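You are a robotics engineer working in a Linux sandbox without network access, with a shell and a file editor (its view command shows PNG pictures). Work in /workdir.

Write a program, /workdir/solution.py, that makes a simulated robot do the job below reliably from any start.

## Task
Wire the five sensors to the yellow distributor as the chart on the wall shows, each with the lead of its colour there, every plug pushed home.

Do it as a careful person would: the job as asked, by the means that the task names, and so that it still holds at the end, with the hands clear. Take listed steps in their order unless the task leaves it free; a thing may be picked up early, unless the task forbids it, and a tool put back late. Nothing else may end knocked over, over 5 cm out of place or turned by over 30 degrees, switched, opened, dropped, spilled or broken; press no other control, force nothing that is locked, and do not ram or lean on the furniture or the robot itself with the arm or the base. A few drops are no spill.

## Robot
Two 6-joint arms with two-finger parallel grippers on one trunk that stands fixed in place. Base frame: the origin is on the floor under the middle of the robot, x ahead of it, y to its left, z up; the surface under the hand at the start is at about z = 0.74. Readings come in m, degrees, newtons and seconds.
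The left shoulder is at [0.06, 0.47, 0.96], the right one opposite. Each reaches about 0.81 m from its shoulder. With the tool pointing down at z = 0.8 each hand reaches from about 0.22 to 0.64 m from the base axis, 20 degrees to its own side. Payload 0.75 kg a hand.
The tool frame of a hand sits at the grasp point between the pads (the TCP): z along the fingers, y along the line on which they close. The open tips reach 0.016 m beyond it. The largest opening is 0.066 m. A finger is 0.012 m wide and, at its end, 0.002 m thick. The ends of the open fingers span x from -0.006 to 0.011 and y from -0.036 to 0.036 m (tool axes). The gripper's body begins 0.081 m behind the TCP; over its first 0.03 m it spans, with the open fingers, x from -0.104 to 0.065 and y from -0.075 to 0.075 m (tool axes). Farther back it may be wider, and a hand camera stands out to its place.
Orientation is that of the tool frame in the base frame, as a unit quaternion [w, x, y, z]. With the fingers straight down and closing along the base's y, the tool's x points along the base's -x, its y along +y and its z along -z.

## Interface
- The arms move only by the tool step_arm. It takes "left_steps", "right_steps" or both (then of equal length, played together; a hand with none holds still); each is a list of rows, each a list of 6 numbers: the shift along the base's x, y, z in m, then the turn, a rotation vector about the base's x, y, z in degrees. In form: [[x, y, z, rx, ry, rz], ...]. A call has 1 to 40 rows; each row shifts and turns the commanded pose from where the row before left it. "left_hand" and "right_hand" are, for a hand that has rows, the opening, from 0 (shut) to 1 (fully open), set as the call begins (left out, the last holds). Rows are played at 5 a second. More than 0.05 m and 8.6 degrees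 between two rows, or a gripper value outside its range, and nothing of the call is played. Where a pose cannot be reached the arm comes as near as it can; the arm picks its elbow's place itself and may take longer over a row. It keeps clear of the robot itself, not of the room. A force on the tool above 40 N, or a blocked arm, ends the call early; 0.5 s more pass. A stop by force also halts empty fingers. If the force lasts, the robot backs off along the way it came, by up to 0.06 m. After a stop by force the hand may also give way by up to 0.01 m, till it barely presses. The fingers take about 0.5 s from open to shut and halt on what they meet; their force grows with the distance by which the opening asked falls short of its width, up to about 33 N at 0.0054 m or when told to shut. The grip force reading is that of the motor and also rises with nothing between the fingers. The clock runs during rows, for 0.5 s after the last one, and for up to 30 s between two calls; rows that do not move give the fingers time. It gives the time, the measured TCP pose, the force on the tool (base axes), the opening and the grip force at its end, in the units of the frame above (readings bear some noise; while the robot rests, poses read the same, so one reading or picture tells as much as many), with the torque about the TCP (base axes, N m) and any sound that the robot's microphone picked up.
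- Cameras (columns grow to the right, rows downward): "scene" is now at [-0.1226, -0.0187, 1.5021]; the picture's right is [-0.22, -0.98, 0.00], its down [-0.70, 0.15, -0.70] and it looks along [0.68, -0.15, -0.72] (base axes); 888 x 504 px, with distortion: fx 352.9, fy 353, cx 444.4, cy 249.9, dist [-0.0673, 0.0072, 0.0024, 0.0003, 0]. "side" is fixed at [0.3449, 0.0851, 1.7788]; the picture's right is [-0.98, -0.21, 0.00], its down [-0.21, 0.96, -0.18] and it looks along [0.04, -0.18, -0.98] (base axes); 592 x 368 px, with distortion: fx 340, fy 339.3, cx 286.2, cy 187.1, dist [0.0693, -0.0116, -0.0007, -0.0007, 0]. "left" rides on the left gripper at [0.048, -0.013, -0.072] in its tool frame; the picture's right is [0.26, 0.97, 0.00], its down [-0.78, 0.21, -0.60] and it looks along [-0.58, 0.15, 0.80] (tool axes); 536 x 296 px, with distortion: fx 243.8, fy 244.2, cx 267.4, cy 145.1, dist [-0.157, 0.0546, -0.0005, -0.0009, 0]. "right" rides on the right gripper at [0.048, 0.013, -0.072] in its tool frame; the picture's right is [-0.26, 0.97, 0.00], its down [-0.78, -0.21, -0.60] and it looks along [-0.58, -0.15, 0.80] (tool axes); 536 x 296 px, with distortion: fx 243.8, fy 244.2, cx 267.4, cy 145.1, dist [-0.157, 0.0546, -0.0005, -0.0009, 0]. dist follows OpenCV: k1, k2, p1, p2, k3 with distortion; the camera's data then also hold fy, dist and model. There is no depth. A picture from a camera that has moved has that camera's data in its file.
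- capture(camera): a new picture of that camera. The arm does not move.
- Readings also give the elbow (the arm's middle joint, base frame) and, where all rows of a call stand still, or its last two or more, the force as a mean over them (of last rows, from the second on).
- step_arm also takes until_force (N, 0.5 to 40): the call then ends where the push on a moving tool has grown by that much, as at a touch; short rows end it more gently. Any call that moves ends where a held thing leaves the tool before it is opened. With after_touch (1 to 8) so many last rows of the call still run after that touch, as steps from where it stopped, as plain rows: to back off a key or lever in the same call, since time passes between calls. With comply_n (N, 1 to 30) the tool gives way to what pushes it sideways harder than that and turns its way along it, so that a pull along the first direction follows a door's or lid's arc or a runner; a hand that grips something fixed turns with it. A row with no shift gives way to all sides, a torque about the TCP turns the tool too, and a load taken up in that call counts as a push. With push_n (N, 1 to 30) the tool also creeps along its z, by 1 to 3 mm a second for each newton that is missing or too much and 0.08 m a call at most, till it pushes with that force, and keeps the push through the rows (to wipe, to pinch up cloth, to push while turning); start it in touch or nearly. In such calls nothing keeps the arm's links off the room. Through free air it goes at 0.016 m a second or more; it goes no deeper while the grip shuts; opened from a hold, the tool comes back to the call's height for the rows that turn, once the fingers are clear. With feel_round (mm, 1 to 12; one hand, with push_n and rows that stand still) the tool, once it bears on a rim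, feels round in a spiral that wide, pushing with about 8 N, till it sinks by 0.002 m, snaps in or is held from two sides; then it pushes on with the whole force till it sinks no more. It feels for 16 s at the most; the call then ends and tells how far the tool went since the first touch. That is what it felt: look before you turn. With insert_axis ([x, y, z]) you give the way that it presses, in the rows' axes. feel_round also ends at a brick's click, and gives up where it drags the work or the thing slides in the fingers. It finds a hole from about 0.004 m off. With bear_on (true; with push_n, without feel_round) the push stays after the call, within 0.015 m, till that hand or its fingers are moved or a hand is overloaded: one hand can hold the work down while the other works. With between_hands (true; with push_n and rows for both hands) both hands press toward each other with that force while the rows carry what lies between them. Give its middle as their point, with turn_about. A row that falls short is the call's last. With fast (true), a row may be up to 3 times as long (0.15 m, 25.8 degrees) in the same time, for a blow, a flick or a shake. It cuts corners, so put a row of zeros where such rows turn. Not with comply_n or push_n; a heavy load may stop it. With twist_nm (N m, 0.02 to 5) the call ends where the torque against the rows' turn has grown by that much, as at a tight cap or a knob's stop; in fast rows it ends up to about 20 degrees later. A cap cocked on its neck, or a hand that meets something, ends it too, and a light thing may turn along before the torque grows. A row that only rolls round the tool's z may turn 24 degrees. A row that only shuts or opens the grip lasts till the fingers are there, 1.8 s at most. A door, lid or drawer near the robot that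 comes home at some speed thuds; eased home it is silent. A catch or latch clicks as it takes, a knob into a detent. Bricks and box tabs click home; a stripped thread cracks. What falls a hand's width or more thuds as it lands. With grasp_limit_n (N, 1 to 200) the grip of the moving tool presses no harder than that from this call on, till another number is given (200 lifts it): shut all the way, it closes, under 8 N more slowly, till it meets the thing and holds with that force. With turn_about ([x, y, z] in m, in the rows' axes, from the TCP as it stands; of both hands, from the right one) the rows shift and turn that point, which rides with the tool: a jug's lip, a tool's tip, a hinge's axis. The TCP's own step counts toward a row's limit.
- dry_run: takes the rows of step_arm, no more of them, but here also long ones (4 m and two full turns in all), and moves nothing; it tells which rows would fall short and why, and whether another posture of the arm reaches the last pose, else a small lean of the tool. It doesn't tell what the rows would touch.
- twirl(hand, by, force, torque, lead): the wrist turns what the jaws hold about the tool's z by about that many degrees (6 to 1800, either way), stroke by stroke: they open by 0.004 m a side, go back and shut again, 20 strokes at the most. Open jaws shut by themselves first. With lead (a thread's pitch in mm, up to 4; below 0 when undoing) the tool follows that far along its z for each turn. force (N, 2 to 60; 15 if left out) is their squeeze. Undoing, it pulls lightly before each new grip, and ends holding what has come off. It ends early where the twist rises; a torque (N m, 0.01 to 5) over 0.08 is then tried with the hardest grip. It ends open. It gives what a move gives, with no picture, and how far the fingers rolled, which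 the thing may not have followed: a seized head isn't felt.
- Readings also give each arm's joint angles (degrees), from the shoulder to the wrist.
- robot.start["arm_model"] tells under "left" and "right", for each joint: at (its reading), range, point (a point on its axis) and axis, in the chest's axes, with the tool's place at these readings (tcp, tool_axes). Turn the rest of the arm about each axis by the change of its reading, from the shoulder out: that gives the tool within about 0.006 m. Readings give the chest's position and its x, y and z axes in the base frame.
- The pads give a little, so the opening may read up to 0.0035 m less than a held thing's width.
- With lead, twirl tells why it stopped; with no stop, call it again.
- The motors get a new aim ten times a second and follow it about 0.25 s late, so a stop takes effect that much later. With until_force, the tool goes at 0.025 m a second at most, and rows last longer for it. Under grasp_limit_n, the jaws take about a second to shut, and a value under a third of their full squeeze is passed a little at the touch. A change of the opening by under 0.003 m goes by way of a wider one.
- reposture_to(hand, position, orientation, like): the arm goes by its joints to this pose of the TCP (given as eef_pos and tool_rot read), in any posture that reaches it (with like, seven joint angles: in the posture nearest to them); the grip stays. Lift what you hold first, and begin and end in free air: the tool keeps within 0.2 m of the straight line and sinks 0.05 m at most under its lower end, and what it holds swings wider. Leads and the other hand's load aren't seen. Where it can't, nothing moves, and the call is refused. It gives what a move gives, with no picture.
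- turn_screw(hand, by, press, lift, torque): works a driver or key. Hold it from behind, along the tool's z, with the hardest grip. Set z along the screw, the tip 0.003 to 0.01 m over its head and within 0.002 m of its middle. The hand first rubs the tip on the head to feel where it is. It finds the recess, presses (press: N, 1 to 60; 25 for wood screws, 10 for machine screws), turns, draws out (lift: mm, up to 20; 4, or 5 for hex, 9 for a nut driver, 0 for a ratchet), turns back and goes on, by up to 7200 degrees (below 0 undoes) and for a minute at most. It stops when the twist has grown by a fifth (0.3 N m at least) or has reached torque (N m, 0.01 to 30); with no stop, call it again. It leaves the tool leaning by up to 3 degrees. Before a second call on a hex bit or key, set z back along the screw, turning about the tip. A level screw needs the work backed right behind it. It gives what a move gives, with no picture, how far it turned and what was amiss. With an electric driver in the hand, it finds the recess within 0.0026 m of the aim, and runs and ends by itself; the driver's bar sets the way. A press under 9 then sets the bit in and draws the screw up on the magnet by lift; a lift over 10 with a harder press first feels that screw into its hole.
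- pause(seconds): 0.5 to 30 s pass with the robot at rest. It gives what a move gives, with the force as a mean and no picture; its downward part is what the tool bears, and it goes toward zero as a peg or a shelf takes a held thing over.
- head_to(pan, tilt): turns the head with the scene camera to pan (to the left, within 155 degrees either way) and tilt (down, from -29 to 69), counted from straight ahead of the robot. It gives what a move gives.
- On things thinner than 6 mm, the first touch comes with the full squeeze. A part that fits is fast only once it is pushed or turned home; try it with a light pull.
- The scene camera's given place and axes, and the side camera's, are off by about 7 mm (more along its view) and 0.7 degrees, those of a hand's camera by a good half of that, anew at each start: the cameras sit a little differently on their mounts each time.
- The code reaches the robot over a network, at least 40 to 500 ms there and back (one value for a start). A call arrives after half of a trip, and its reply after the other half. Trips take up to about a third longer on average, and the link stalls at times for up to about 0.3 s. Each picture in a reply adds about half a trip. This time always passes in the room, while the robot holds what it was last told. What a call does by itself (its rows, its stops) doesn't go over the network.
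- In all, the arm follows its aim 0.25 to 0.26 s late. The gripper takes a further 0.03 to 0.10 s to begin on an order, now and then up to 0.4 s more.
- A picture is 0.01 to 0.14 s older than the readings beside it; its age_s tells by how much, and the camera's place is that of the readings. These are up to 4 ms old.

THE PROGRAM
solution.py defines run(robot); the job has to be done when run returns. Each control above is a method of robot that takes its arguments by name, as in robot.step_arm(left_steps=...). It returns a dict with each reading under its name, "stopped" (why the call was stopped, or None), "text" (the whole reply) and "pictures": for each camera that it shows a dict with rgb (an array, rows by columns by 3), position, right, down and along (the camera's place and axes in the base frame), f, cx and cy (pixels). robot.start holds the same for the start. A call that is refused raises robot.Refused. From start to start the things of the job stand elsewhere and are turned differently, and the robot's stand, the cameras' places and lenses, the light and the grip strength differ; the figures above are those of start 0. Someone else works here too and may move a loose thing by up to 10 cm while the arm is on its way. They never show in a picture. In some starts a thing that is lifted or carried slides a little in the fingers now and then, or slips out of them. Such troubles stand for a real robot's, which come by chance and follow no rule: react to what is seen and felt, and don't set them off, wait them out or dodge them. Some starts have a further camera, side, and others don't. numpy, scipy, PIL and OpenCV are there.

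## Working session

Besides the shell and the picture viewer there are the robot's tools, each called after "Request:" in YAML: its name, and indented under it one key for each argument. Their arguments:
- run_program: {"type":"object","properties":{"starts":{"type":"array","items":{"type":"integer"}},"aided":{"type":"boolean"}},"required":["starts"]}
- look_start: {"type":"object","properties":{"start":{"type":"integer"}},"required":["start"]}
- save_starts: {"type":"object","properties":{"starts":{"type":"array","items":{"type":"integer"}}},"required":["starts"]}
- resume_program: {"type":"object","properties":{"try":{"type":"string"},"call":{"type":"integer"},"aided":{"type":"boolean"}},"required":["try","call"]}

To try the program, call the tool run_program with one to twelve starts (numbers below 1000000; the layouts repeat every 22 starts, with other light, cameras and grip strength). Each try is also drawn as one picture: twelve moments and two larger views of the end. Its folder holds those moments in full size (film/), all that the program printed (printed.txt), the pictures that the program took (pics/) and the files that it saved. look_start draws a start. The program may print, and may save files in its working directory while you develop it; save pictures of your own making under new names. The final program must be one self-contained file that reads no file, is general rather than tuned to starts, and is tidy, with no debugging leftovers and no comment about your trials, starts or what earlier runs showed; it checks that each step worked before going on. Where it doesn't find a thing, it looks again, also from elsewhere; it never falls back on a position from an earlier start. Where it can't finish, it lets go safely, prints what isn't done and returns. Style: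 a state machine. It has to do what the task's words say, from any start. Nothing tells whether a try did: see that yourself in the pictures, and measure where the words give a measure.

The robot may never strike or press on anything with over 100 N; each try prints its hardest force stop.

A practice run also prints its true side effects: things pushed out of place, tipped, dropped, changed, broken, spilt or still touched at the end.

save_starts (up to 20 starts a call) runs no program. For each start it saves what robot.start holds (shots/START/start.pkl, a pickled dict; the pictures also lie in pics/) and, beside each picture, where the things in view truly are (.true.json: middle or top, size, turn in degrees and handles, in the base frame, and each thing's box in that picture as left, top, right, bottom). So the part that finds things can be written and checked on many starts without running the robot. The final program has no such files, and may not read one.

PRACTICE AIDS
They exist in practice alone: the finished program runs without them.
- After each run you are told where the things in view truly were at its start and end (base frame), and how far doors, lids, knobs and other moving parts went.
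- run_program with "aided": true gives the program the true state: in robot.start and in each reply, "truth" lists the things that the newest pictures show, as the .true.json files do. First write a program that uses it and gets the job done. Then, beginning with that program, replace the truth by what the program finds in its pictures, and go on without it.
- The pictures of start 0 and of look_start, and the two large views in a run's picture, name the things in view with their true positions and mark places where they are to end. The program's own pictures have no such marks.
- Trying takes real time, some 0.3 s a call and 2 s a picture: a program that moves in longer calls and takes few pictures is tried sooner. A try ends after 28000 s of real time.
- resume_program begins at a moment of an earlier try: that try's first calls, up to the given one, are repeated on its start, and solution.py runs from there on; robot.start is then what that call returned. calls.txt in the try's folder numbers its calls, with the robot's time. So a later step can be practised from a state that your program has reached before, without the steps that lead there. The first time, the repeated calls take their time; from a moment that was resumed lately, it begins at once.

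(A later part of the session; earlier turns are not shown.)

```bash
cd /workdir && cat src/6_plan.py
```

```text
# ---------------------------------------------------------------- choosing places and grips

class Planner:
    """Judges grips and places for one lead, from a picture of the table.  Each setback adds chance to its choices."""

    def __init__(self, cell, view, colour, setbacks):
        self.cell, self.room, self.view = cell, cell.room, view
        layers = surface_layers(view)
        self.clutter = cv2.GaussianBlur((1 - layers["table"] - layers[colour]).clip(0, 1) * view.visible, (0, 0), 1.0)
        self.setbacks, self.used = setbacks, []
        self.random = np.random.default_rng(setbacks)

    def chance(self, *shape):
        return min(0.12 * self.setbacks, 0.5) * self.random.standard_normal(shape)

    def use(self, place):
        """Notes that a plug is laid here, so that the next choice differs if this doesn't help."""
        self.used.append(place.at(GRIP_STATION))
        self.setbacks += 1

    def best(self, places):
        """The best of the scored places, or None if there are none."""
        return places[(places.score + self.chance(len(places.score))).argmax()] if len(places.score) else None

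    def inserters(self, socket):
        """The arms that can push a plug into the socket, with their ease."""
        eases = {arm: insertion_options(arm, Grip(arm).hold(), socket)[1].max() for arm in self.cell.arms.values()}
        return {arm: ease for arm, ease in eases.items() if ease > min(0.15, max(eases.values()) - 0.01)}

    def places(self, middles, yaws):
        """Plugs lying at these points, scored by the bare table round them."""
        directions = heading(yaws)
        middles = np.c_[middles[:, :2], np.full(len(middles), LYING_Z)]
        places = Plug(middles + GRIP_STATION * directions, directions)
        space = np.min([self.room.table_space(places.at(station)) for station in (0.0, PLUG_LENGTH)], axis=0)
        around = middles[:, None] + 0.0075 * grid(np.arange(-3, 4), np.arange(-3, 4), [0])
        untidiness = np.minimum(4 * self.view.sample(around, self.clutter).mean(-1), 1)
        worn = sum(length(middles - spot) < 0.04 for spot in self.used)
        places.score = 40 * np.minimum(space - 0.025, 0) - 1.2 * untidiness - 0.7 * worn
        return places

    def table_places(self, anchor):
        """Places all over the table, or within the reach of a lead that is plugged in at the anchor."""
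        low, high = self.room.table_corners()
        step = 0.02 if anchor is None else 0.015
        options = grid(np.arange(0.225, high[0], step), np.arange(low[1], high[1], step), np.radians(range(0, 360, 15)))
        usable = self.room.table_space(options) > 0.02
        if anchor is not None:
            usable &= length(options[:, :2] - self.room.socket(anchor)[:2]) < 0.21
        return self.places(options[usable], options[usable, 2])

    @staticmethod
    def strain(places, point):
        """How much cable it takes from each plug to the point, and by what angle it bends on the way."""
        offset = (point - places.at(PLUG_LENGTH)) * [1, 1, 0]
        bend = np.arccos(np.clip(-(unit(offset) * places.direction).sum(-1), -1, 1))
        return length(offset) + 0.03 * (bend - np.sin(bend)), bend

    def prospects(self, places, socket):
        """How well plugs that come to lie about so could be taken to the socket."""
        return np.max([worth * np.mean([Grip(arm, lean, skew=skew).ease(places) for skew in (-0.3, 0.3)], axis=0)
                       + min(ease, 0.6) for arm, ease in self.inserters(socket).items()
                       for lean, worth in ((SLANT, 2.0), (0.44, 1.3), (0.09, 1.3))], axis=0)

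    def landings(self, first, second):
        """Where the free plug could be laid on the way to the first socket, scored for its own way to the second."""
        yaws, radii = grid(np.radians(range(0, 360, 8)), [0.12, 0.15, 0.175]).T
        places = self.places(self.room.socket(first) + radii[:, None] * heading(yaws), yaws)
        from_edge = places.at(GRIP_STATION)[:, 0] - self.room.STAND[1][0]
        places.score += self.prospects(places, second) + 3 * radii + 30 * np.minimum(from_edge - 0.075, 0)
        return places

    def first_merit(self, first, second, seen_at):
        """The prospects of a loose lead if it goes into this socket first; better if it needn't change hands."""
        ease = max(min(ease, 0.6) + 0.8 * (length(seen_at - SHOULDER[arm.side]) < 0.62)
                   for arm, ease in self.inserters(first).items())
        return ease + self.landings(first, second).score.max() + self.chance()

    def hanging(self, arm, spots, axes, hang):
        """Postures from which the free plug hangs just over the spots, and whether they are free."""
        joints = inverse(arm.side, spots + 0.02 * UP - hang, axes)
        return joints, np.minimum(joint_room(joints), self.room.clearance(arm.side, joints, 0.012) - 0.015) > 0

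    def landing(self, arm, held, azimuth, first, second):
        """The best landing for the free plug and the posture from which to let it down."""
        places = self.landings(first, second)
        turns = np.radians([0, -25, 25, -50, 50])[:, None]
        joints, free = self.hanging(arm, places.at(-0.015), upright_axes(held, azimuth + turns),
                                    0.04 * heading(azimuth + turns) - 0.28 * UP)
        if not free.any():
            raise Setback("there is no place for the free plug")
        merits = places.score + self.chance(len(places.score)) - 0.3 * np.abs(turns) - 99 * ~free
        turn, place = np.unravel_index(merits.argmax(), merits.shape)
        return places[place], joints[turn, place]

    def reachable(self, places, grip, joints):
        """Those places that the grip can reach, scored also by its ease and by how far the joints have to turn."""
        ease = grip.ease(places)
        places = places[ease > 0.1]
        there = grip.joints(places)
        places.score += (ease[ease > 0.1] - 0.15 * np.abs(there - joints).max(-1)
                         - 4 * self.room.tangle(grip.arm.side, there, GRIP_OPENING))
        return places

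    def reseating_place(self, arm, joints, anchor, rest):
        """Where the arm can lay its plug and take it again at a slant; the lead's other end is at the rest."""
        places = self.reachable(self.table_places(anchor), Grip(arm), joints)
        needed, bend = self.strain(places, rest)
        places.score -= 0.4 * bend + (3 if anchor is None else 15) * np.maximum(needed - 0.15, 0)
        return self.best(places if anchor is None else places[needed < 0.205])

    def handing_place(self, grip, joints, anchor, socket):
        """Where the grip can leave its plug for a better grip."""
        places = self.table_places(anchor)
        if anchor is None:
            behind = places.at(0.25)
            tcp, axes = grip.pose(places)
            free = self.hanging(grip.arm, behind, axes, -0.055 * places.direction - 0.325 * UP)[1]
            over_plate = self.room.off_plate(behind) < 0.02
            places.score += free + np.where(over_plate, -0.5, 30 * np.minimum(self.room.table_space(behind) - 0.02, 0))
        else:
            needed, bend = self.strain(places, self.room.socket(anchor))
            places.score -= bend
            places = places[(needed < 0.165) & (bend < 0.9)]
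        places = self.reachable(places, grip, joints)
        prospects = self.prospects(places, socket)
        places.score += 1.5 * prospects
        return self.best(places[prospects > 0.4])

    def standing_grip(self, socket, leans):
        """The grip, with one of these leans, and the azimuth for taking the plug that stands in the socket."""
        options = []
        for arm, lean in product(self.cell.arms.values(), leans):
            held = Grip(arm, lean).hold()
            azimuths, ease = insertion_options(arm, held, socket)
            merits = (np.minimum(ease, 0.7) + 0.6 * lean - 0.2 * np.abs(azimuths) + self.chance(len(ease))
                      - 1.5 * insertion_tangle(arm, held, socket, azimuths))
            options.append((merits.max(), Grip(arm, lean), azimuths[merits.argmax()]))
        return max(options, key=lambda option: option[0])[1:]

    def grips(self, plugs, socket):
        """Possible grips as (plug, grip, what has to follow), the best first."""
        inserters, options = self.inserters(socket), []
        for plug, arm, flipped, lean, skew in product(plugs, self.cell.arms.values(), (False, True),
                                                      (SLANT, 0.44, 0.09, -0.35, -0.66), (0, -0.25, 0.25, -0.48, 0.48)):
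            grip = Grip(arm, lean, flipped, skew)
            ease = grip.ease(plug)
            if ease > 0.05:
                suits = arm in inserters and not flipped and lean > 0
                then, worth = ("carry", 2.4) if suits and lean == SLANT else ("reseat", 1.4) if suits else ("hand on", 0)
                merit = worth + min(ease, 0.8) + suits * min(inserters.get(arm, 0), 0.6) + 2 * plug.score
                merit -= 1.8 * abs(skew) + 0.4 * abs(lean - 0.5) + 2 * grip.blocked(plug)
                merit -= 5 * self.room.tangle(arm.side, grip.joints(plug), GRIP_OPENING)
                options.append((merit + self.chance(), plug, grip, then))
        return [option[1:] for option in sorted(options, key=lambda option: -option[0])]
```

```bash
cd /workdir && cat src/7_job.py; cat dev/devrun.py dev/brief.sh tmp/cost.py
```

```text
# ---------------------------------------------------------------- the job

MOST_STEPS = 500
MOST_SETBACKS = 60
MOST_PRESSES = 3
PATIENCE = 4
LEAST_TILT, MOST_TILT = np.radians([30, 59])
STEEP_LEANS = np.radians([85, 75, 65, 55])


class Job:
    """The state machine.  Each state does one step, checks it and gives the next state."""

    def __init__(self, robot):
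        self.cell = Cell(robot)
        self.wiring = {}
        self.setbacks = Counter()
        self.colour = self.planner = None
        self.socket = self.anchor = None    # where the plug in hand goes, and where the lead's other plug is in
        self.spots, self.plugs = [], []     # where to look for the lead's free plugs, and those found
        self.unsure = []                    # what may be such a plug, but doesn't show well
        self.plug = self.grip = self.then = None
        self.held = self.azimuth = self.other_end = None
        self.looks = self.misses = 0        # pictures taken in this search, and pushes that failed with this plug
        self.unplug_at = {}                 # after how many setbacks a half-finished lead is begun anew
        self.uppermost = None               # the lead that was lifted last, and so lies over all others
        self.bare, self.lookouts = None, []  # the panel as it looked without plugs, from the head and from the hands
        self.doubtful, self.pressed = [], Counter()

    def run(self):
        state = self.survey
        for _ in range(MOST_STEPS):
            try:
                state = state()
            except Setback as setback:
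                print(f"Setback: {setback}.")
                self.setbacks[self.colour] += 1
                state = self.recover
            if state is None or sum(self.setbacks.values()) > MOST_SETBACKS:
                break
        self.free_hands()
        for colour in LEAD_COLOURS:
            if not self.wiring or self.open_ends(colour):
                print(f"Not done: the {colour} lead is not plugged in at both ends.")
            elif set(self.wiring[colour]) & set(self.doubtful):
                print(f"Not done: a plug of the {colour} lead is not seen to be all the way in.")

    # Helpers

    @property
    def room(self):
        return self.cell.room

    @property
    def arm(self):
        return self.grip.arm

    def open_ends(self, colour):
        return [socket for socket in self.wiring[colour] if socket not in self.room.plugged]

    def aim_at(self, socket):
        other, = set(self.wiring[self.colour]) - {socket}
        self.socket, self.anchor = socket, other if other in self.room.plugged else None

    def note_hold(self):
        """Notes that the plug is in the hand, with the rest of its lead loose or plugged in."""
        self.misses = 0
        if self.anchor is None:
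            self.uppermost = self.colour
        else:
            self.arm.anchor = self.room.socket(self.anchor) + 0.037 * UP

    def fits_socket(self):
        """Whether the plug, as it is held, can be pushed into its socket with the hand well over the other leads."""
        return (0.017 < stands_out(self.held) < 0.034 and LEAST_TILT < np.arcsin(self.held.direction[0]) < MOST_TILT
                and insertion_options(self.arm, self.held, self.socket)[1].max() > -0.2)

    def lined_up(self):
        """Brings the plug over its socket; gives the pose that sets its tip on the mouth, or None if it is held badly."""
        self.held = held_plug(self.arm, self.arm.look(), self.held)
        print("hover", self.held.tip * 1e3, self.held.direction, self.held.score, np.degrees(self.azimuth))
        if self.fits_socket():
            azimuths, ease = insertion_options(self.arm, self.held, self.socket)
            self.azimuth = azimuths[(np.minimum(ease, 0.3) - 0.8 * np.abs(azimuths - self.azimuth)).argmax()]
            self.held, mouth = line_up(self.arm, self.held, self.socket, self.azimuth)
            if self.fits_socket():
                axes = upright_axes(self.held, self.azimuth)
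                return mouth - axes @ self.held.tip, axes
        self.setbacks[self.colour] += 1
        return None

    def search_from(self, hints):
        """Sets the search going: first where the free plugs are thought to be, then all over the table."""
        low, high = self.room.table_corners()
        spots = grid([0.26, high[0] - 0.09], np.linspace(low[1] + 0.14, high[1] - 0.11, 6), [LYING_Z])
        if self.anchor is not None:
            if self.setbacks[self.colour] >= self.unplug_at[self.colour]:
                return self.unplug
            spots = spots[length(spots - self.room.socket(self.anchor)) < 0.33]
        centre = hints[0] if hints else self.room.socket(self.socket)
        self.spots = hints + sorted(spots, key=lambda spot: length(spot - centre))
        self.unsure, self.looks = [], 0
        return self.find

    def take_standing(self, socket, leans):
        """Grips the plug in a socket, which from then on counts as open; tells whether a plug was there."""
        self.colour = self.room.plugged.pop(socket)
        self.aim_at(socket)
        self.grip, self.azimuth = self.planner.standing_grip(socket, leans)
        print("standing", self.arm.side, np.degrees([self.grip.lean, self.azimuth]))
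        try:
            self.cell.use(self.arm)
            self.held = grip_standing(self.grip, socket, self.azimuth)
        except Setback:
            self.room.plugged[socket] = self.colour
            raise
        self.other_end = self.room.socket(socket if self.anchor is None else self.anchor)
        if self.held is None:
            self.pressed[socket] = 0
            back_off(self.arm)
        return self.held is not None

    def pull(self, socket):
        """Pulls the plug out of a socket; tells whether one was there."""
        if not self.take_standing(socket, [SLANT]):
            return False
        self.note_hold()
        self.arm.shift(0.035 * UP, stride=0.004)
        return True

    def free_hands(self):
        """Lays down what is held, opens the hands and takes them out of the way, as far as that goes."""
        for arm in self.cell.arms.values() if self.room else ():
            if arm.holding:
                with suppress(Setback):
                    place = self.planner.reseating_place(arm, arm.joints(), self.anchor, self.other_end)
                    if place is None:
                        arm.touch_down(0.3)
                    else:
                        lay_flat(Grip(arm), place, 0.9)
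            with suppress(Setback):
                if arm.read("width") < 0.05 or arm.pose()[0][2] < 0.85:
                    let_go(arm, 0.03 * (UP - arm.pose()[1][:, 2]))
                arm.rest()

    # States

    def survey(self):
        self.wiring = self.cell.survey()
        return self.calibrate

    def calibrate(self):
        for arm in sorted(self.cell.arms.values(), key=lambda arm: length(SHOULDER[arm.side] - self.room.socket(8))):
            if self.cell.calibration.agreeing(arm.side) < 5:
                self.cell.calibrate(arm)
        return self.choose if self.bare else self.memorise

    def memorise(self):
        """Notes how the empty sockets look from the places from which the plugs will be inspected."""
        self.lookouts = []
        for arm, joints in self.cell.lookouts():
            with suppress(Setback):
                self.lookouts.append((arm, joints, clear_mouths(self.cell.look_from(arm, joints), self.room)))
        self.bare = self.cell.overview()
        return self.choose

    def choose(self):
        """Checks that no plug has come out, and picks the next lead and socket.

        The leads go from left to right along the distributor, which keeps the hand out of the finished cables.
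        One that gives trouble waits for the others, much sooner if it hasn't been lifted yet.
        """
        waiting = [colour for colour in self.wiring if self.open_ends(colour)]
        if not waiting:
            return self.inspect
        view = self.cell.overview()
        empty = look_unchanged(self.bare, view, self.room.socket(slice(None)))
        self.doubtful = [socket for socket in self.room.plugged if empty[socket] and self.pressed[socket] < 2]
        if self.doubtful:
            return self.press
        self.colour = min(waiting, key=lambda colour: (self.setbacks[colour] // (12 if colour == self.uppermost else 3),
                                                       colour != self.uppermost, self.wiring[colour][1]))
        self.planner = Planner(self.cell, view, self.colour, self.setbacks[self.colour])
        hints = self.room.traces(deepcopy(view), self.colour)
        ends = self.open_ends(self.colour)
        if len(ends) == 2:
            ends = max(ends, ends[::-1], key=lambda order: self.planner.first_merit(*order, hints[0]))
        self.aim_at(ends[0])
        return self.search_from(hints)

    def find(self):
        """Looks for the lead's free plugs at the next spot; one that doesn't show well is tried after all spots."""
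        if not self.spots:
            return self.guess
        spot, wanted = self.spots.pop(0), len(self.open_ends(self.colour))
        view = self.cell.look_down(spot, (-0.4, 0.1)[self.looks % 2] + self.planner.chance())
        self.looks += 1
        seen = [] if view is None else plugs_round(self.room, view, self.colour, spot)
        print("seen", spot[:2], [(plug.at(GRIP_STATION)[:2], round(float(plug.score), 2)) for plug in seen])
        self.plugs = [replace(plug, score=finger_room(view, plug)) for plug in seen[:wanted] if plug.score > 1]
        if len(self.plugs) == wanted:
            self.spots, self.unsure = self.spots[:max(3 - self.looks, 0)], []
        elif not self.plugs and seen and seen[0].score > 0.4:
            self.unsure.append(seen[0])
            if self.looks < 3:
                self.spots.insert(0, seen[0].at(GRIP_STATION))
        return self.plan if self.plugs else self.find

    def guess(self):
        """Goes for the likeliest of what may be a plug; failing that, begins a half-finished lead anew."""
        if self.unsure:
            self.plugs = [replace(max(self.unsure, key=lambda plug: plug.score + self.planner.chance()), score=0.5)]
            self.unsure = []
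            return self.plan
        if self.anchor is not None and self.colour == self.uppermost:
            return self.unplug
        raise Setback(f"no plug of the {self.colour} lead is found where it can be gripped")

    def plan(self):
        """Chooses a plug and a grip: a slanted one if it can be had, else one that leads to it."""
        for self.plug, self.grip, then in self.planner.grips(self.plugs, self.socket)[:12]:
            joints = self.grip.joints(self.plug)
            self.other_end = self.plug.at(0.15) if self.anchor is None else self.room.socket(self.anchor)
            if then == "carry":
                self.then = self.carry
            elif then == "reseat" and self.planner.reseating_place(self.arm, joints, self.anchor, self.other_end):
                self.then = self.reseat
            elif self.planner.handing_place(self.grip.squared(), joints, self.anchor, self.socket):
                self.then = self.hand_on
            else:
                continue
            return self.take
        return self.find

    def take(self):
        print("take", self.arm.side, np.degrees([self.grip.lean, self.grip.skew]), self.grip.flipped, self.plug, self.then.__name__)
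        self.cell.use(self.arm)
        self.plug = approach_plug(self.grip, self.colour, self.plug)
        self.held = shut_on_plug(self.grip, self.colour, self.plug)
        self.grip = self.grip.squared()
        self.note_hold()
        return self.then

    def reseat(self):
        """Changes to the slanted hold: lays the plug flat with the hand at that slant, loosens the grip and shuts it."""
        place = self.planner.reseating_place(self.arm, self.arm.joints(), self.anchor, self.other_end)
        if place is None:
            raise Setback(f"there is no place to turn the {self.colour} plug in the fingers")
        print("reseat at", place)
        self.grip = Grip(self.arm)
        self.planner.use(place)
        lay_flat(self.grip, place, 0.82 if length(place.tip - self.arm.pose()[0]) < 0.1 else 0.9)
        if grip_anew(self.grip):
            self.held = held_plug(self.arm, self.arm.look(), self.grip.hold())
            print("reseated", self.held.tip * 1e3, self.held.direction, self.held.score, stands_out(self.held), self.arm.read("gripper_force"))
            if self.fits_socket():
                return self.carry
        let_go(self.arm, 0.04 * UP)
        self.setbacks[self.colour] += 1
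        return self.search_from([place.at(GRIP_STATION)])

    def hand_on(self):
        """Leaves the plug where the other arm, or another grip, can take it."""
        place = self.planner.handing_place(self.grip, self.arm.joints(), self.anchor, self.socket)
        if place is None:
            raise Setback(f"there is no place to leave the {self.colour} plug")
        print("hand on at", place)
        self.planner.use(place)
        floor = 0.9
        if self.anchor is None:
            start, free = self.planner.hanging(self.arm, place.at(0.25), self.grip.pose(place)[1],
                                               -0.055 * place.direction - 0.325 * UP)
            if free:
                trail(self.arm, start, self.grip.joints(place, 0.04))
                floor = 0.0
        lay_flat(self.grip, place, floor)
        let_go(self.arm, 0.04 * UP)
        return self.search_from([place.at(GRIP_STATION)])

    def carry(self):
        """Takes the held plug, turned upright, over its socket."""
        azimuths, ease = insertion_options(self.arm, self.held, self.socket)
        axes = upright_axes(self.held, azimuths)
        goals = inverse(self.arm.side, self.room.socket(self.socket) + 0.03 * UP - axes @ self.held.tip, axes)
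        turn = np.nan_to_num(np.abs(goals - self.arm.joints()).max(-1))
        tangle = insertion_tangle(self.arm, self.held, self.socket, azimuths)
        best = (np.minimum(ease, 0.7) - 3 * tangle - 0.1 * turn - 0.2 * np.abs(azimuths - self.planner.chance())).argmax()
        self.azimuth = azimuths[best]
        print("carry", np.degrees(self.azimuth), ease[best], tangle[best], np.degrees(goals[best] - self.arm.joints()))
        if ease[best] < -0.3:
            return self.reseat
        if self.anchor is None:
            second, = set(self.wiring[self.colour]) - {self.socket}
            place, start = self.planner.landing(self.arm, self.held, self.azimuth, self.socket, second)
            print("landing", place)
            trail(self.arm, start, goals[best])
            self.other_end = place.at(GRIP_STATION)
        else:
            self.arm.travel(goals[best], floor=0.9, stride=0.025)
        return self.insert

    def insert(self):
        """Sets the pin over the hole by sight, feels for it if need be, and pushes till the plug snaps in."""
        pose = self.lined_up()
        if pose is None:
            return self.reseat
        start = pose[0] + (0.0, 0.0, -0.002, 0.0, 0.002)[self.misses] * heading(self.azimuth)
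        self.arm.settle(start + 0.004 * UP, pose[1], 0.001)
        if push_home(self.arm, start):
            return self.release
        self.arm.shift((start[2] + 0.03 - self.arm.pose()[0][2]) * UP, stride=0.008)
        self.misses += 1
        if self.misses == 5:
            raise Setback(f"the {self.colour} plug doesn't go in")
        self.planner.setbacks += 1
        return self.carry if self.misses == 3 else self.brush

    def brush(self):
        """Clears the socket of any cable that would get under the plug."""
        pose = self.lined_up()
        if pose is None:
            return self.reseat
        brush_socket(self.arm, *pose)
        return self.insert

    def release(self):
        self.room.plugged[self.socket] = self.colour
        self.unplug_at[self.colour] = self.setbacks[self.colour] + PATIENCE
        back_off(self.arm)
        if not self.open_ends(self.colour):
            return self.choose
        self.aim_at(*self.open_ends(self.colour))
        return self.search_from([self.other_end])

    def unplug(self):
        """Pulls the plugged end out again, so that the lead can be lifted and its free plug laid anew."""
        self.setbacks[self.colour] += 1
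        self.planner.setbacks += 1
        self.unplug_at[self.colour] = self.setbacks[self.colour] + PATIENCE
        return self.carry if self.pull(self.anchor) else self.choose

    def inspect(self):
        """Measures, from all lookouts together, how far each plug stands over its seat."""
        looks = {socket: [] for socket in self.room.plugged}
        for arm, joints, mouths in self.lookouts:
            with suppress(Setback):
                view = self.cell.look_from(arm, joints)
                for socket in looks.keys() & mouths.keys():
                    looks[socket].append((view, mouths[socket]))
        self.doubtful = [socket for socket in looks
                         if not is_home(looks[socket], self.room.plugged[socket], self.pressed[socket])]
        print("doubtful", self.doubtful, list(looks))
        return self.press if any(self.pressed[socket] < MOST_PRESSES for socket in self.doubtful) else None

    def press(self):
        """Grips the next doubtful plug from above and pushes it home again; in the end it is plugged in anew."""
        self.doubtful = [socket for socket in self.doubtful if self.pressed[socket] < MOST_PRESSES]
        if not self.doubtful:
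            return self.choose
        socket = self.doubtful.pop()
        self.pressed[socket] += 1
        if self.pressed[socket] == MOST_PRESSES:
            return self.brush if self.pull(socket) else self.choose
        if self.take_standing(socket, STEEP_LEANS):
            self.room.plugged[socket] = self.colour
            height = self.arm.pose()[0][2]
            push_down(self.arm, 8)
            print("pressed", (height - self.arm.pose()[0][2]) * 1e3)
            back_off(self.arm)
        return self.press

    def recover(self):
        self.free_hands()
        if not self.wiring:
            return self.survey
        return self.calibrate


def run(robot):
    Job(robot).run()
MOST_SETBACKS=30
def _wrap(name):
    f=getattr(Job,name)
    def g(self,*a):
        print('==',name,self.colour,self.socket,'' if name!='choose' else 'wall %.0f cpu %.0f'%(_now()-_t0,_tm.process_time()))
        _rec.extra.setdefault('states',[]).append((len(_rec.log),name,self.colour,self.socket,self.anchor,dict(self.room.plugged) if self.room else {},self.cell.calibration.values.copy(),self.held and (self.held.tip,self.held.direction)))
        if self.room: _rec.extra['room']=(self.room.low,self.room.high); _rec.extra['guess']=self.cell.calibration.guess
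        r=f(self,*a)
        if name in('release','hand_on') and _rec.truth and self.colour:
            print('   truth',[(t['centre'],t.get('yaw'),t.get('tilt')) for t in _rec.truth if t['name']==self.colour+' plug'])
        if name in('release','press','inspect') and _rec.truth:
            bad=[(k,round((t['centre'][2]-SOCKETS[k,2])*1e3),t.get('tilt')) for k,col in self.room.plugged.items() for t in _rec.truth if t['name']==col+' plug' and length(np.array(t['centre'])-self.room.socket(k)-0.013*UP)<0.03 and (t['centre'][2]-SOCKETS[k,2]>0.0145 or t.get('tilt',0)>5)]
            if bad: print('   LOOSE',bad)
        if name=='memorise': _rec.extra['lookouts']=[(a.side,j,m) for a,j,m in self.lookouts]
        if name=='calibrate': print(self.cell.calibration.values[:4],[self.cell.calibration.agreeing(s) for s in SIDES],len(self.cell.calibration.sightings))
        return r
    g.__name__=name
    setattr(Job,name,g)
for _n in ('survey calibrate memorise choose find guess plan take reseat hand_on carry insert brush release unplug inspect press recover'.split()): _wrap(_n)
run=recorded(run)
#!/bin/bash
# brief.sh RUN from to
awk -F'[][ ]' -v a=${2:-0} -v b=${3:-9999} '$2>=a && $2<=b' /workdir/runs/$1/log.txt | grep -vE "depth|low look|near|width|eased|== plan|== take|== find|== carry|== insert|== reseat|== calibrate|== recover|mouths|  truth|^\[[0-9 ]*\] \[" | sed 's/Plug((//; s/, score=[-0-9.]*)//; s/[(),]//g; s/\[ /[/g; s/ stopped in row.*//; s/ the \(left\|right\) went//' | cut -c1-150
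import sys,glob,pickle,collections
for d in sorted(glob.glob(f'/workdir/runs/{sys.argv[1]}_start*')):
    log,extra=pickle.load(open(f'{d}/log.pkl','rb')); S=extra['states']; C=collections.OrderedDict()
    for a,b in zip(S,S[1:]+[(len(log),)]):
        k='end' if a[1] in('inspect','press') else (a[2] or 'init')[:3]
        C.setdefault(k,[0,''])[0]+=b[0]-a[0]
        ch={'take':'t','reseat':'r','hand_on':'h','brush':'b','unplug':'U','release':'*%s'%a[3],'recover':'!','guess':'g','press':'p','inspect':'I'}.get(a[1],'')
        C[k][1]+=ch
    print(d[-7:],S[-1][6][:2].round(2),' '.join('%s %d %s'%(k,*v) for k,v in C.items() if k!='ini'))
```

```bash
cd /workdir && python tmp/cost.py 023; python tmp/cost.py 018; ls runs | tail -30
```

```text
start17 [ 0.36 -0.19] blu 135 trbr*7tr*0 gre 60 t*9tr*1 yel 93 tr*6trr*2 ora 118 t!t!t*8tr*4 bla 110 thtr*10tr*5 end 22 I
start19 [0.37 0.01] blu 75 t*7tr*0 gre 97 t*9trb*1 yel 80 t*6tr*2 ora 307 t*8trbrtrtrU*8gt!trt*4 bla 86 t*10trt*5 end 60 IppI
start20 [0. 0.] 
start21 [ 0.37 -0.09] blu 78 tr*7tr*0 gre 103 t*9trtr*1 yel 946 t*6!trbbrthtrU*6trtrtrUt!t!tr*6!gt!trtrU*6t!gtrtrrU*6trtrtr ora 72 t*8tr*4 bla 91 thtr*10t*5
start22 [ 0.38 -0.1 ] blu 68 t*7tr*0 gre 241 t*9trtrt!trU*9trt*1 yel 713 t*6trrbrbrU*6t!ththt!t!ththtrUtr*6trbbrtrrrrrbrU*6t! ora 89 t*8trtr*4
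start23 [ 0.32 -0.09] blu 144 t*7tr*0tr*0tr*7 gre 53 t*9t*1 yel 344 tr*6gt!ggU*6trrtrU!trtrbrU*6t*2 end 81 ppIpppI ora 341 tr*4ggU*4thtrt!trtrU*4trtr*8 bla 312 ththt!thththt!ththtr*10trtr*5
start25 [ 0.42 -0.14] blu 65 t*7tr*0 gre 131 tb*9trtr*1 yel 74 t*6tr*2 ora 185 t!trr*4t!gU*4tr*8 bla 133 thtr*10trrt*5 end 60 IppI
start29 [ 0.37 -0.04] blu 147 t*7tr!t*7tr*0 end 37 ppI gre 151 t*1gU*1trt*9 yel 97 t*6trt*2 ora 101 tr*8trr*4 bla 113 t*10trgt*5
start33 [ 0.37 -0.04] blu 254 t*7tr*0t*7gU*7t!trtr*0 gre 371 t!t*1ggU!tr*9trtrrtrU*9trtr*1 end 85 pppIppI yel 76 t*6tr*2 ora 71 t*8tr*4 bla 71 t*10tr*5
start34 [ 0.42 -0.14] blu 58 t*7t*0 gre 68 t*9tr*1 yel 74 t*6tr*2 ora 78 tr*8tr*4 bla 115 thtr*10tr*5 end 24 I
start38 [0.37 0.01] blu 55 t*7t*0 gre 65 t*9tr*1 yel 80 t*6tr*2 ora 104 tr*4tr*8 bla 120 tr*10t!t!tr*5 end 95 IppIppI
start40 [0.37 0.01] blu 58 t*7t*0 gre 71 t*9!tr*1 yel 64 t*6tr*2 ora 140 tr*8trtrt*4 bla 66 t*10tr*5 end 70 IpppI
start10 [ 0.32 -0.04] blu 99 t*0thtrt*7 gre 84 t*9trtr*1 yel 58 t*6t*2 ora 63 t*4tr*8 bla 74 t*10trt*5 end 274 IpppppppIpppIppppIppI
start11 [ 0.37 -0.04] blu 138 t*7tr*0t*7tr*0 gre 410 tr*1trthtrt!U!t*9t!trrtrt!U*9t*1 end 24 ppp yel 58 t*6tr
start13 [ 0.31 -0.09] blu 65 t*7tr*0 gre 72 t*9t*1 yel 105 t*2trtrt*6 ora 133 thtr*4trtrt*8 bla 100 thtrt*10tr*5 end 285 IppppppIppppIpppIpppI
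start14 [ 0.42 -0.19] blu 65 t*7tr*0 gre 68 tr*9t*1 yel 65 t*6tr*2 ora 114 thtr*4thtr*8 bla 85 thtr*10t*5 end 227 IppppIpppIppIppIppI
start15 [ 0.32 -0.09] blu 90 t*7trtr*0 gre 89 t*9trtr*1 yel 166 t*2trtrrtrtr*6 ora 155 !!! bla 145 !!
start16 [0.37 0.01] blu 153 t*0tr!tr!trtr*7 gre 196 t*1Ur*1U*1tr*9 yel 174 t*6trrtrtrt!U*6t
_start2 [ 0.38 -0.19] blu 168 t*7t!t!t!t!U*7t*0 gre 80 t*9tr*1 yel 91 t*6trtr*2 ora 105 tht*4tr*8 bla 60 t*10t*5 end 152 IppppIppIppI
_start4 [ 0.43 -0.19] blu 153 tr*7trtrtrr*0 gre 69 t*9tr*1! yel 87 t*6trt*2 ora 111 trt*4trtr*8 bla 93 thtr*10t*5 end 203 IpppIppppppIpppI
_start5 [ 0.37 -0.09] blu 67 t*7tr*0 gre 59 t*9t*1 yel 220 tr*6trthtrt!t!U*6tr*2 ora 68 t*8tr*4 bla 112 thtr*10tr*5 end 166 IppIppIppIppI
_start6 [ 0.37 -0.14] blu 69 t*7t*0 gre 53 t*9t*1 yel 61 t*6tr*2 ora 196 tr*4trt!t!t!U*4trtr*8 bla 105 thtr*10trt*5 end 197 IpppIppppIppppI
_start8 [ 0.42 -0.09] blu 103 t*7trtr*0 gre 68 t*9tr*1 yel 141 t*6thtr!tr!t*2 ora 97 tr*8trt*4 bla 100 thtr*10tr*5 end 323 IppppppIppppIpppIpppIppI
_start9 [ 0.42 -0.09] blu 131 t*7tr!t!t!tr*0 gre 68 t*9t*1 yel 68 t*6tr*2 ora 57 t*8t*4 bla 96 thtr*10tr*5 end 165 IppppIppIppI
016_start9
017_start5
018_start10
018_start11
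018_start13
018_start14
018_start15
018_start16
018_start2
018_start4
018_start5
018_start6
018_start8
018_start9
019_start15
020_start14
021_start2
022_start2
023_start17
023_start19
023_start20
023_start21
023_start22
023_start23
023_start25
023_start29
023_start33
023_start34
023_start38
023_start40
```

```bash
cd /workdir && bash dev/brief.sh 023_start22 230 760 | cut -c1-140 | head -230
```

```text
[231 443] slide -5.004 0.866
[234 446] slide -6.054 0.860
[237 449] slide -14.864 0.875
[245 461] seen [0.33 -0.325] [[0.356 -0.3 ] 1.9 [0.363 -0.281] 0.39]
[245 461] take right [25.21 0. ] False [0.345 -0.322 0.743] [-0.43  -0.893 -0.135] reseat
[253 474] grip error [9.086 2.018 0.479] 13.229 1.899
[254 476] Setback: the pose is out of the right arm's reach.
[260 487] == choose grey 1 wall 583 cpu 24
[265 493] seen [0.352 -0.304] [[0.35  -0.313] 1.73 [0.353 -0.308] 1.46 [0.362 -0.296] 0.28]
[265 493] take right [5.157 27.502] False [0.342 -0.336 0.746] [-0.321 -0.944 -0.073] reseat
[271 504] grip error [-0.398 -0.407 -6.679] 24.674 -19.148
[272 506] reseat at [0.264 -0.334 0.746] [-0.259 -0.966 0. ]
[279 519] slide -18.613 1.026
[283 524] slide -17.001 0.998
[287 529] slide -17.192 1.200
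[291 534] reseated [5.767 -0.822 23.222] [0.307 -0.05 0.951] 1.002 0.008 26.8
[293 538] == unplug grey 1 
[293 538] standing right [42. 15.]
[297 548] standing seen -0.225 [-0.106 0.394 -0.278] 1.445
[300 553] standing grip [-0.693 -0.534 -0.221]
[302 557]  > heard: pop
[302 557] carry -14.999 1.0 0.0 [6.145 6.045 -16.235 37.809 21.609 -11.015]
[302 557] landing [0.234 -0.264 0.746] [-0.809 -0.588 0. ]
[306 570] hover [18.263 -0.305 31.15 ] [0.673 0.016 0.739] 1.558 -14.999
[315 590]  >: [0.0 0.000 -0.004] | heard: snap |
[316 592] == release grey 9 
[322 604] seen [0.254 -0.25 ] [[0.253 -0.267] 0.53 [0.259 -0.259] 0.35 [0.302 -0.235] 0.04]
[325 608] seen [0.253 -0.267] [[0.253 -0.266] 0.48 [0.253 -0.266] 0.45 [0.26 -0.26] 0.33]
[328 614] seen [0.253 -0.266] []
[331 618] seen [0.26 -0.175] []
[334 623] seen [0.26 -0.338] [[0.252 -0.265] 1.38 [0.26  -0.263] 0.23 [0.297 -0.232] 0.14]
[334 623] take right [25.21 0. ] False [0.233 -0.281 0.744] [-0.764 -0.642 -0.071] reseat
[341 635] grip error [-1.064 1.334 -5.751] 0.703 -13.449
[342 638] reseat at [0.264 -0.046 0.746] [-0.259 0.966 0. ]
[350 656] slide 5.872 1.107
[353 659] slide 6.036 1.074
[356 662] slide 5.868 1.124
[360 667] reseated [24.774 0.089 35.119] [0.493 0.025 0.87 ] 1.090 0.028 30.3
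[365 675] seen [0.27 -0.07] [[0.274 -0.054] 0.53 [0.279 -0.061] 0.32 [0.315 -0.102] 0.07]
[368 678] seen [0.274 -0.054] [[0.315 -0.12 ] 0.28 [0.281 -0.061] 0.23 [0.276 -0.056] 0.21]
[371 682] seen [0.26 -0.013] [[0.273 -0.058] 1.94 [0.274 -0.059] 1.93 [0.312 -0.099] 0.15]
[371 682] take right [42. -27.502] False [0.257 -0.04  0.747] [-0.676 0.736 -0.023] carry
[378 694] grip error [-1.644 -3.301 -4.269] 27.516 -6.870
[379 696] carry 75.0 0.721 0.010 [-10.89 2.824 -30.808 -35.049 -2.584 -120.783]
[381 705] hover [23.074 0.843 27.95 ] [0.663 0.021 0.748] 1.512 75.0
[386 719]  >: [0.0 0.000 -0.006] | heard: snap |
[387 720] == release grey 1 
[390 727] == choose grey 1 wall 909 cpu 38
[396 736] seen [0.375 -0.337] [[0.376 -0.331] 1.81 [0.392 -0.288] 1.74]
[396 736] take right [42. 0.] False [0.371 -0.276 0.744] [-0.863 0.502 -0.064] carry
[402 745] grip error [-1.604 -0.383 -2.686] 0.117 -1.612
[403 748] carry 0.0 0.677 0.014 [58.333 -0.454 -19.139 -81.786 -19.418 69.34 ]
[403 748] landing [0.256 -0.127 0.746] [-0.616 -0.788 0. ]
[407 763] hover [20.863 -0.486 26.874] [0.746 0.004 0.666] 1.579 0.0
[416 784]  >: [0.0 -0.003 -0.005] |
[417 785]  > heard: snap
[417 785] == release yellow 6 
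[423 796] seen [0.271 -0.108] [[0.312 -0.143] 1.04 [0.315 -0.139] 0.13]
[423 796] take right [5.157 -27.502] False [0.296 -0.162 0.745] [-0.646 -0.763 -0.025] reseat
[430 808] grip error [1.89 -0.402 -5.735] 25.209 -13.928
[431 811] reseat at [0.264 0.149 0.746] [-0.259 0.966 0. ]
[440 829] slide 19.320 1.357
[444 834] slide -25.475 1.452
[447 839] slide -12.340 1.307
[452 845] reseated [17.4 -0.994 26.289] [0.559 -0.023 0.829] 1.419 0.018 27.3
[452 845] carry 90.0 0.871 0.128 [-28.728 -10.647 -2.039 -26.425 19.268 -162.704]
[455 856] hover [17.686 -0.128 28.971] [0.613 0.002 0.79 ] 1.423 90.0
[462 866] reseat at [0.285 -0.154 0.746] [-0. -1. 0.]
[470 883] slide -6.396 1.541
[474 887] slide -2.275 1.502
[476 890] reseated [20.452 -0.067 26.892] [0.721 -0.005 0.693] 1.486 0.022 30.2
[476 890] carry 90.0 0.897 0.089 [-36.418 -17.018 18.78 75.177 -48.941 -79.445]
[478 897] hover [21.088 0.504 26.951] [0.766 0.012 0.643] 1.494 90.0
[489 931]  >: [-0.000 0.000 -0.005]
[491 934] == brush yellow 2 
[492 934] hover [11.424 4.316 19.373] [0.107 0.026 0.994] 1.119 90.0
[492 934] reseat at [0.327 0.191 0.746] [0.5  0.866 0. ]
[502 958] slide -0.346 1.326
[504 961] reseated [19.906 -0.638 29.568] [0.605 -0.015 0.796] 1.380 0.022 29.8
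[504 961] carry 90.0 0.916 0.109 [-39.002 -17.844 15.829 66.325 30.705 66.576]
[506 970] hover [20.893 -0.313 33.215] [0.672 -0.011 0.74 ] 1.419 90.0
[516 1003]  >: [-0.000 -0.010 -0.010] |
[517 1004] == brush yellow 2 
[518 1004] hover [39.966 3.94 20.34 ] [0.722 -0.01 0.692] 1.513 90.0
[528 1019] reseat at [0.264 0.134 0.746] [-0.259 0.966 0. ]
[530 1030]  > right hand out of reach : row 1 row 1: the arm would meet the robot's body; short by 0.007 m and 0.0 degrees
[540 1044] slide 20.546 1.268
[545 1051] slide 9.309 1.033
[549 1056] slide -0.914 1.033
[552 1062] == unplug yellow 2 
[552 1062] standing left [42. -5.]
[558 1077] standing seen 1.708 [0.028 0.321 -0.339] 1.687
[560 1080] standing grip [0.198 -0.45 -0.619]
[562 1085]  > heard: pop
[562 1085] carry -20.0 0.822 0.0 [3.139 -6.873 9.118 9.727 -13.422 3.079]
[562 1085] landing [0.237 0.  0.746] [-0.978 -0.208 0. ]
[566 1097] hover [19.602 0.065 29.611] [0.718 -0.007 0.696] 1.641 -20.0
[579 1123]  >: [0.000 0.000 -0.004] | heard: snap |
[580 1124] == release yellow 6 
[583 1130]  LOOSE [1 15 4]
[587 1137] seen [0.261 0.005] [[0.324 0.046] 1.5 [0.415 -0.028] 0.59]
[587 1137] take left [25.21 27.502] True [0.314 0.024 0.742] [-0.401 -0.909 -0.113] hand_on
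[589 1144] Setback: the yellow plug lies awkwardly for this grip.
[595 1157] == choose yellow 2 wall 1557 cpu 58
[600 1163] seen [0.307 0.037] [[0.318 0.036] 1.42 [0.34  0.058] 0.3 [0.335 0.048] 0.02]
[600 1163] take left [-37.815 -14.324] False [0.302 0.018 0.744] [-0.65  -0.756 -0.079] hand_on
[606 1175] grip error [-0.109 2.881 6.431] 9.997 -5.327
[614 1186] grip error [0.633 0.551 3.602] 14.296 -4.986
[615 1188] == hand_on yellow 2 
[615 1188] hand on at [0.321 0.179 0.746] [0.259 0.966 0. ]
[629 1217] seen [0.315 0.155] [[0.328 0.017] 0.18 [0.327 0.097] 0.12]
[632 1220] seen [0.26 0.15] [[0.326 0.093] 1.19 [0.348 0.067] 0.4]
[632 1220] take left [-20.054 0. ] False [0.302 0.092 0.742] [-0.99  -0.04  -0.137] hand_on
[640 1236] grip error [0.74 0.042 -0.397] 0.016 -11.397
[641 1239] == hand_on yellow 2 
[641 1239] hand on at [0.261 -0.016 0.746] [-0.966 -0.259 0. ]
[654 1261] seen [0.285 -0.01 ] [[0.291 0.003] 1.93 [0.324 0.037] 0.24]
[654 1261] take right [5.157 -14.324] False [0.277 -0.017 0.745] [-0.589 -0.808 -0.018] reseat
[663 1280] grip error [-8.399 6.085 4.156] 17.824 1.518
[669 1289] grip error [-2.441 2.976 12.726] 4.701 -1.622
[669 1289] Setback: the fingers don't get round the yellow plug.
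[672 1297] == choose yellow 2 wall 1736 cpu 64
[677 1305] seen [0.285 0.011] [[0.296 0.011] 1.83 [0.323 0.037] 0.64 [0.427 0.033] 0.02]
[677 1305] take right [5.157 -14.324] False [0.281 -0.007 0.745] [-0.644 -0.765 -0.021] reseat
[687 1326] Setback: the yellow plug is not where it was expected.
[690 1334] == choose yellow 2 wall 1775 cpu 66
[695 1340] seen [0.299 0.043] [[0.309 0.045] 1.17 [0.343 -0.029] 0.54 [0.317 0.053] 0.14]
[695 1340] take left [-20.054 0. ] True [0.293 0.026 0.744] [-0.662 -0.746 -0.077] hand_on
[704 1359] grip error [-2.589 2.128 -2.575] 4.756 -1.063
[705 1361] == hand_on yellow 2 
[705 1361] hand on at [0.321 0.194 0.746] [0.259 0.966 0. ]
[719 1390] seen [0.315 0.17 ] [[0.31  0.114] 1.07 [0.363 0.061] 0.06]
[719 1390] take left [5.157 -14.324] False [0.334 0.109 0.746] [0.977 -0.214 -0.027] hand_on
[726 1407] grip error [-0.23 -1.477 -5.619] 10.475 -7.672
[727 1409] == hand_on yellow 2 
[727 1409] hand on at [0.249 -0.067 0.746] [-0.866 -0.5  0. ]
[740 1440] seen [0.27 -0.055] [[0.282 -0.021] 1.19 [0.321 -0.044] 0.14 [0.323 0.016] 0.11]
[740 1440] take right [5.157 0. ] False [0.265 -0.004 0.746] [-0.691 0.722 -0.016] reseat
[748 1456] grip error [0.648 -0.577 -6.287] 0.173 -11.717
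[749 1459] reseat at [0.228 -0.136 0.746] [-0.5  -0.866 0. ]
[760 1480] slide -15.829 1.342
```

```bash
cd /workdir && cat tmp/a2.py; cat tmp/q14.py; cat dev/mkexp.py; cat dev/exp5.py; ls runs/023_start22 | head -20; cat tmp/sc.py
```

```text
import sys; sys.path.insert(0,'/workdir/dev')
from replay import *
import main,re
from main import *
def mkcell(extra,i):
    st=[s for s in extra['states'] if s[0]<=i][-1]
    c=Cell.__new__(Cell); c.arms={s:Arm(c,s) for s in SIDES}; c.calibration=Calibration(np.zeros(2),0.); c.calibration.values=st[6]; c.calibration.guess=extra['guess']; c.sounds=[]
    c.room=Room(c.calibration,*extra['room']); c.room.plugged=st[5]
    return c,st
def events(run,key):
    out=[]
    for l in open(f'/workdir/runs/{run}/log.txt'):
        m=re.match(r'\[(\d+) \d+\] +'+key+' (.*)',l)
        if m: out.append((int(m[1]),m[2]))
    return out
def nums(s): return np.array([float(x) for x in re.findall(r'-?\d+\.?\d*(?:e-?\d+)?',s)])
if __name__=='__main__':
    run=sys.argv[1]; want=[int(a) for a in sys.argv[2:]]
    shots,log,extra=load(run); by={s['i']:s for s in shots}
    ims=[]
    hov=events(run,'hover')
    for i in want:
        s=by[i]; c,st=mkcell(extra,i); goto(c,s); arm=c.arms[s['cam']]; v=arm.look()
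        h=nums([e for e in hov if e[0]<=i][-1][1]); held=Plug(h[:3]/1e3,unit(h[3:6]))
        p=held.from_tool(*arm.pose())
        print(i,(p.tip-c.room.socket(st[3]))*1e3,p.direction)
        im=draw(v,p,size=110,scale=4,text=str(i)); ims.append(im)
    cv2.imwrite('/workdir/tmp/v.png',np.vstack([np.hstack(ims[k:k+3]) for k in range(0,len(ims),3)]))
import sys,glob,time; sys.path.insert(0,'/workdir/tmp'); sys.path.insert(0,'/workdir/dev')
from a2 import *
run='018_start15'; shots,log,extra=load(run); by={s['i']:s for s in shots}
i=435; s=by[i]; c,st=mkcell(extra,i-1); goto(c,s); view=c.arms[s['cam']].look(); col=st[2]
sc=[x for x in shots if x['cam']=='scene' and x['i']<i][-1]
job=Job.__new__(Job); job.cell=c; job.colour,job.socket,job.anchor=st[2:5]; job.planner=Planner(c,View(pic(sc['file'])),col,0)
seen=plugs_round(c.room,view,col,np.array([0.26,0,LYING_Z])); print(seen)
job.plugs=[replace(p,score=finger_room(view,p)) for p in seen[:2]]
t=time.time(); print([(g.arm.side,round(g.lean,2),g.flipped,g.skew,th) for p,g,th in job.planner.grips(job.plugs,job.socket)[:12]],time.time()-t)
t=time.time(); print(job.plan().__name__,job.grip.arm.side,job.grip.lean,job.grip.flipped,job.then.__name__,time.time()-t)
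t=time.time(); print(job.planner.handing_place(job.grip.squared(),job.grip.joints(job.plug),None,job.socket),time.time()-t)
t=time.time(); print(job.planner.reseating_place(job.arm,job.grip.joints(job.plug),None,job.other_end),time.time()-t)
for sock in (8,4):
  for side in SIDES:
    g=Grip(c.arms[side],0.09); t=time.time(); print(sock,side,job.planner.handing_place(g,g.arm.rest_joints(),None,sock),time.time()-t)
"mkexp.py EXP RUN/CALL ...: builds solution.py = src + rec + restore(state of the run whose clock matches) + dev/EXP.py"
import sys,pickle,subprocess,numpy as np,re
exp=sys.argv[1]; L=lambda a:np.asarray(a).tolist(); out={}
for a in sys.argv[2:]:
    run,call=a.split('/'); call=int(call); run=run if '_' in run else '018_start'+run
    log,extra=pickle.load(open(f'/workdir/runs/{run}/log.pkl','rb'))
    st=[s for s in extra['states'] if s[0]<=call][-1]
    side=[('left' if 'left_steps' in k else 'right') for n,k,r in log[:call] if n=='step_arm'][-1]
    az=[float(m[2]) for l in open(f'/workdir/runs/{run}/log.txt') if (m:=re.match(r'\[(\d+) \d+\] carry (\S+)',l)) and int(m[1])<=call]
    r=[r for n,k,r in log[:call] if 'left_eef_pos' in r][-1]
    out[a]=dict(key=L(r['left_eef_pos'])+L(r['right_eef_pos']),values=L(st[6]),guess=L(extra['guess']),room=L(extra['room']),plugged=st[5],state=st[1],colour=st[2],socket=st[3],anchor=st[4],held=st[7] and L(st[7]),side=side,azimuth=az[-1] if az else 0.,
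        lookouts=[(s,L(j),{int(k):L(v) for k,v in m.items()}) for s,j,m in extra.get('lookouts',[])])
    print(a,st[:6],side)
open('/workdir/dev/_state.py','w').write(f'''
_STATES={re.sub(r"np.int64[(]([0-9]+)[)]",lambda m:m[1],repr(out))}
def restore(robot,planner=True):
    job=Job(robot); c=job.cell; key=np.r_[robot.start['left_eef_pos'],robot.start['right_eef_pos']]
    name,S=min(_STATES.items(),key=lambda kv:length(key-kv[1]['key'])); print('restored',name,length(key-S['key']))
    c.calibration.values=np.array(S['values']); c.calibration.guess=np.array(S['guess']); c.calibration.agreeing=lambda side:7
    c.room=Room(c.calibration,*np.array(S['room'])); c.room.plugged=dict(S['plugged'])
    job.wiring={{'yellow':(6,2),'blue':(7,0),'orange':(8,4),'grey':(9,1),'black':(10,5)}}
    job.unplug_at={{k:4 for k in job.wiring}}
    job.colour,job.socket,job.anchor=S['colour'],S['socket'],S['anchor']; job.uppermost=job.colour
    job.held=S['held'] and Plug(*np.array(S['held'])); job.grip=Grip(c.arms[S['side']]); job.azimuth=np.radians(S['azimuth'])
    job.lookouts=[(c.arms[s],np.array(j),{{k:np.array(v) for k,v in m.items()}}) for s,j,m in S['lookouts']]
    if S['state'] in('insert','carry','reseat'):
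        job.arm.holding=True
        if job.anchor is not None: job.arm.anchor=c.room.socket(job.anchor)+0.037*UP
    if job.socket is not None: job.other_end=c.room.socket(job.socket if job.anchor is None else job.anchor)
    _rec.extra['states']=[(0,'x',job.colour,job.socket,job.anchor,dict(c.room.plugged),c.calibration.values,None)]; _rec.extra['room']=np.array(S['room']); _rec.extra['guess']=c.calibration.guess
    _rec.extra['lookouts']=[(a.side,j,m) for a,j,m in job.lookouts]
    if planner and job.colour: job.planner=Planner(c,c.scene(-6,48),job.colour,0)
    job.name=name
    return job
def tr(tag,colour=''):
    print(tag,[(t['name'][:3],t['centre'],t.get('tilt'),t.get('yaw')) for t in _rec.truth if colour+' plug' in t['name'] and (colour or t['centre'][2]>0.76)])
def ht(job):
    ps=[x for x in _rec.truth or [] if x['name']==job.colour+' plug' and length(np.array(x['centre'])-job.room.socket(job.socket)-0.02*UP)<0.03]
    return '%d/%d'%(round((ps[0]['centre'][2]-SOCKETS[job.socket,2])*1e3),ps[0].get('tilt',0)) if ps else '?'
''')
subprocess.run(['python','/workdir/build.py','rec','_state',exp])
def exp(robot):
    job=restore(robot); c=job.cell; job.bare=c.scene(-6,48)
    def go(state,until):
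        while state.__name__ not in until:
            print('==',state.__name__); state=state(); print('   ',ht(job)); tr('t',job.colour)
        return state
    st=go(job.brush,('release',)); job.room.plugged[job.socket]=job.colour; back_off(job.arm); print(ht(job))
    job.doubtful=[job.socket]; job.pressed[job.socket]=2
    st=go(job.press,('find',)); st=go(st,('reseat','carry','hand_on'))
    st=go(job.reseat,('carry','find'))
run=recorded(exp)
calls.txt
film
film.png
log.pkl
log.txt
pics
printed.txt
solution.py
"zoomed panel views from the scene camera or others: sc.py RUN/call,call ..."
import sys; sys.path.insert(0,'/workdir/tmp')
from a2 import *
def panel(run,calls,S=400,half=0.19):
    shots,log,extra=load(run); ims=[]
    for a in calls:
        s=next(s for s in shots if s['i']>=int(a)); c,st=mkcell(extra,s['i']); goto(c,s)
        if s['cam']=='scene':
            v=View(pic(s['file'])); p=c.calibration.from_panel(np.array([0.06,0,0.79])); cc=v.pixels(p); k=S/2/(half*v.focal[0]/length(p-v.position))
            A=np.array([[k,0,268-k*cc[0]],[0,k,148-k*cc[1]]]); im=cv2.warpAffine(bgr(255*(v.image/255)**0.8),A,(536,296),flags=cv2.INTER_CUBIC)
        else: im=(255*(cv2.imread(s['file'])/255)**.8).astype(np.uint8)
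        cv2.putText(im,'%s %d %s'%(run[9:],s['i'],s['cam']),(2,14),0,.5,(0,0,255)); ims.append(im)
    return ims
if __name__=='__main__':
    ims=[]
    for a in sys.argv[1:]:
        run,calls=a.split('/'); ims+=panel(run if '_' in run else '018_start'+run,calls.split(','))
    ims+=[ims[0]*0]*(-len(ims)%3)
    cv2.imwrite('/workdir/tmp/v.png',np.vstack([np.hstack(ims[k:k+3]) for k in range(0,len(ims),3)]))
```

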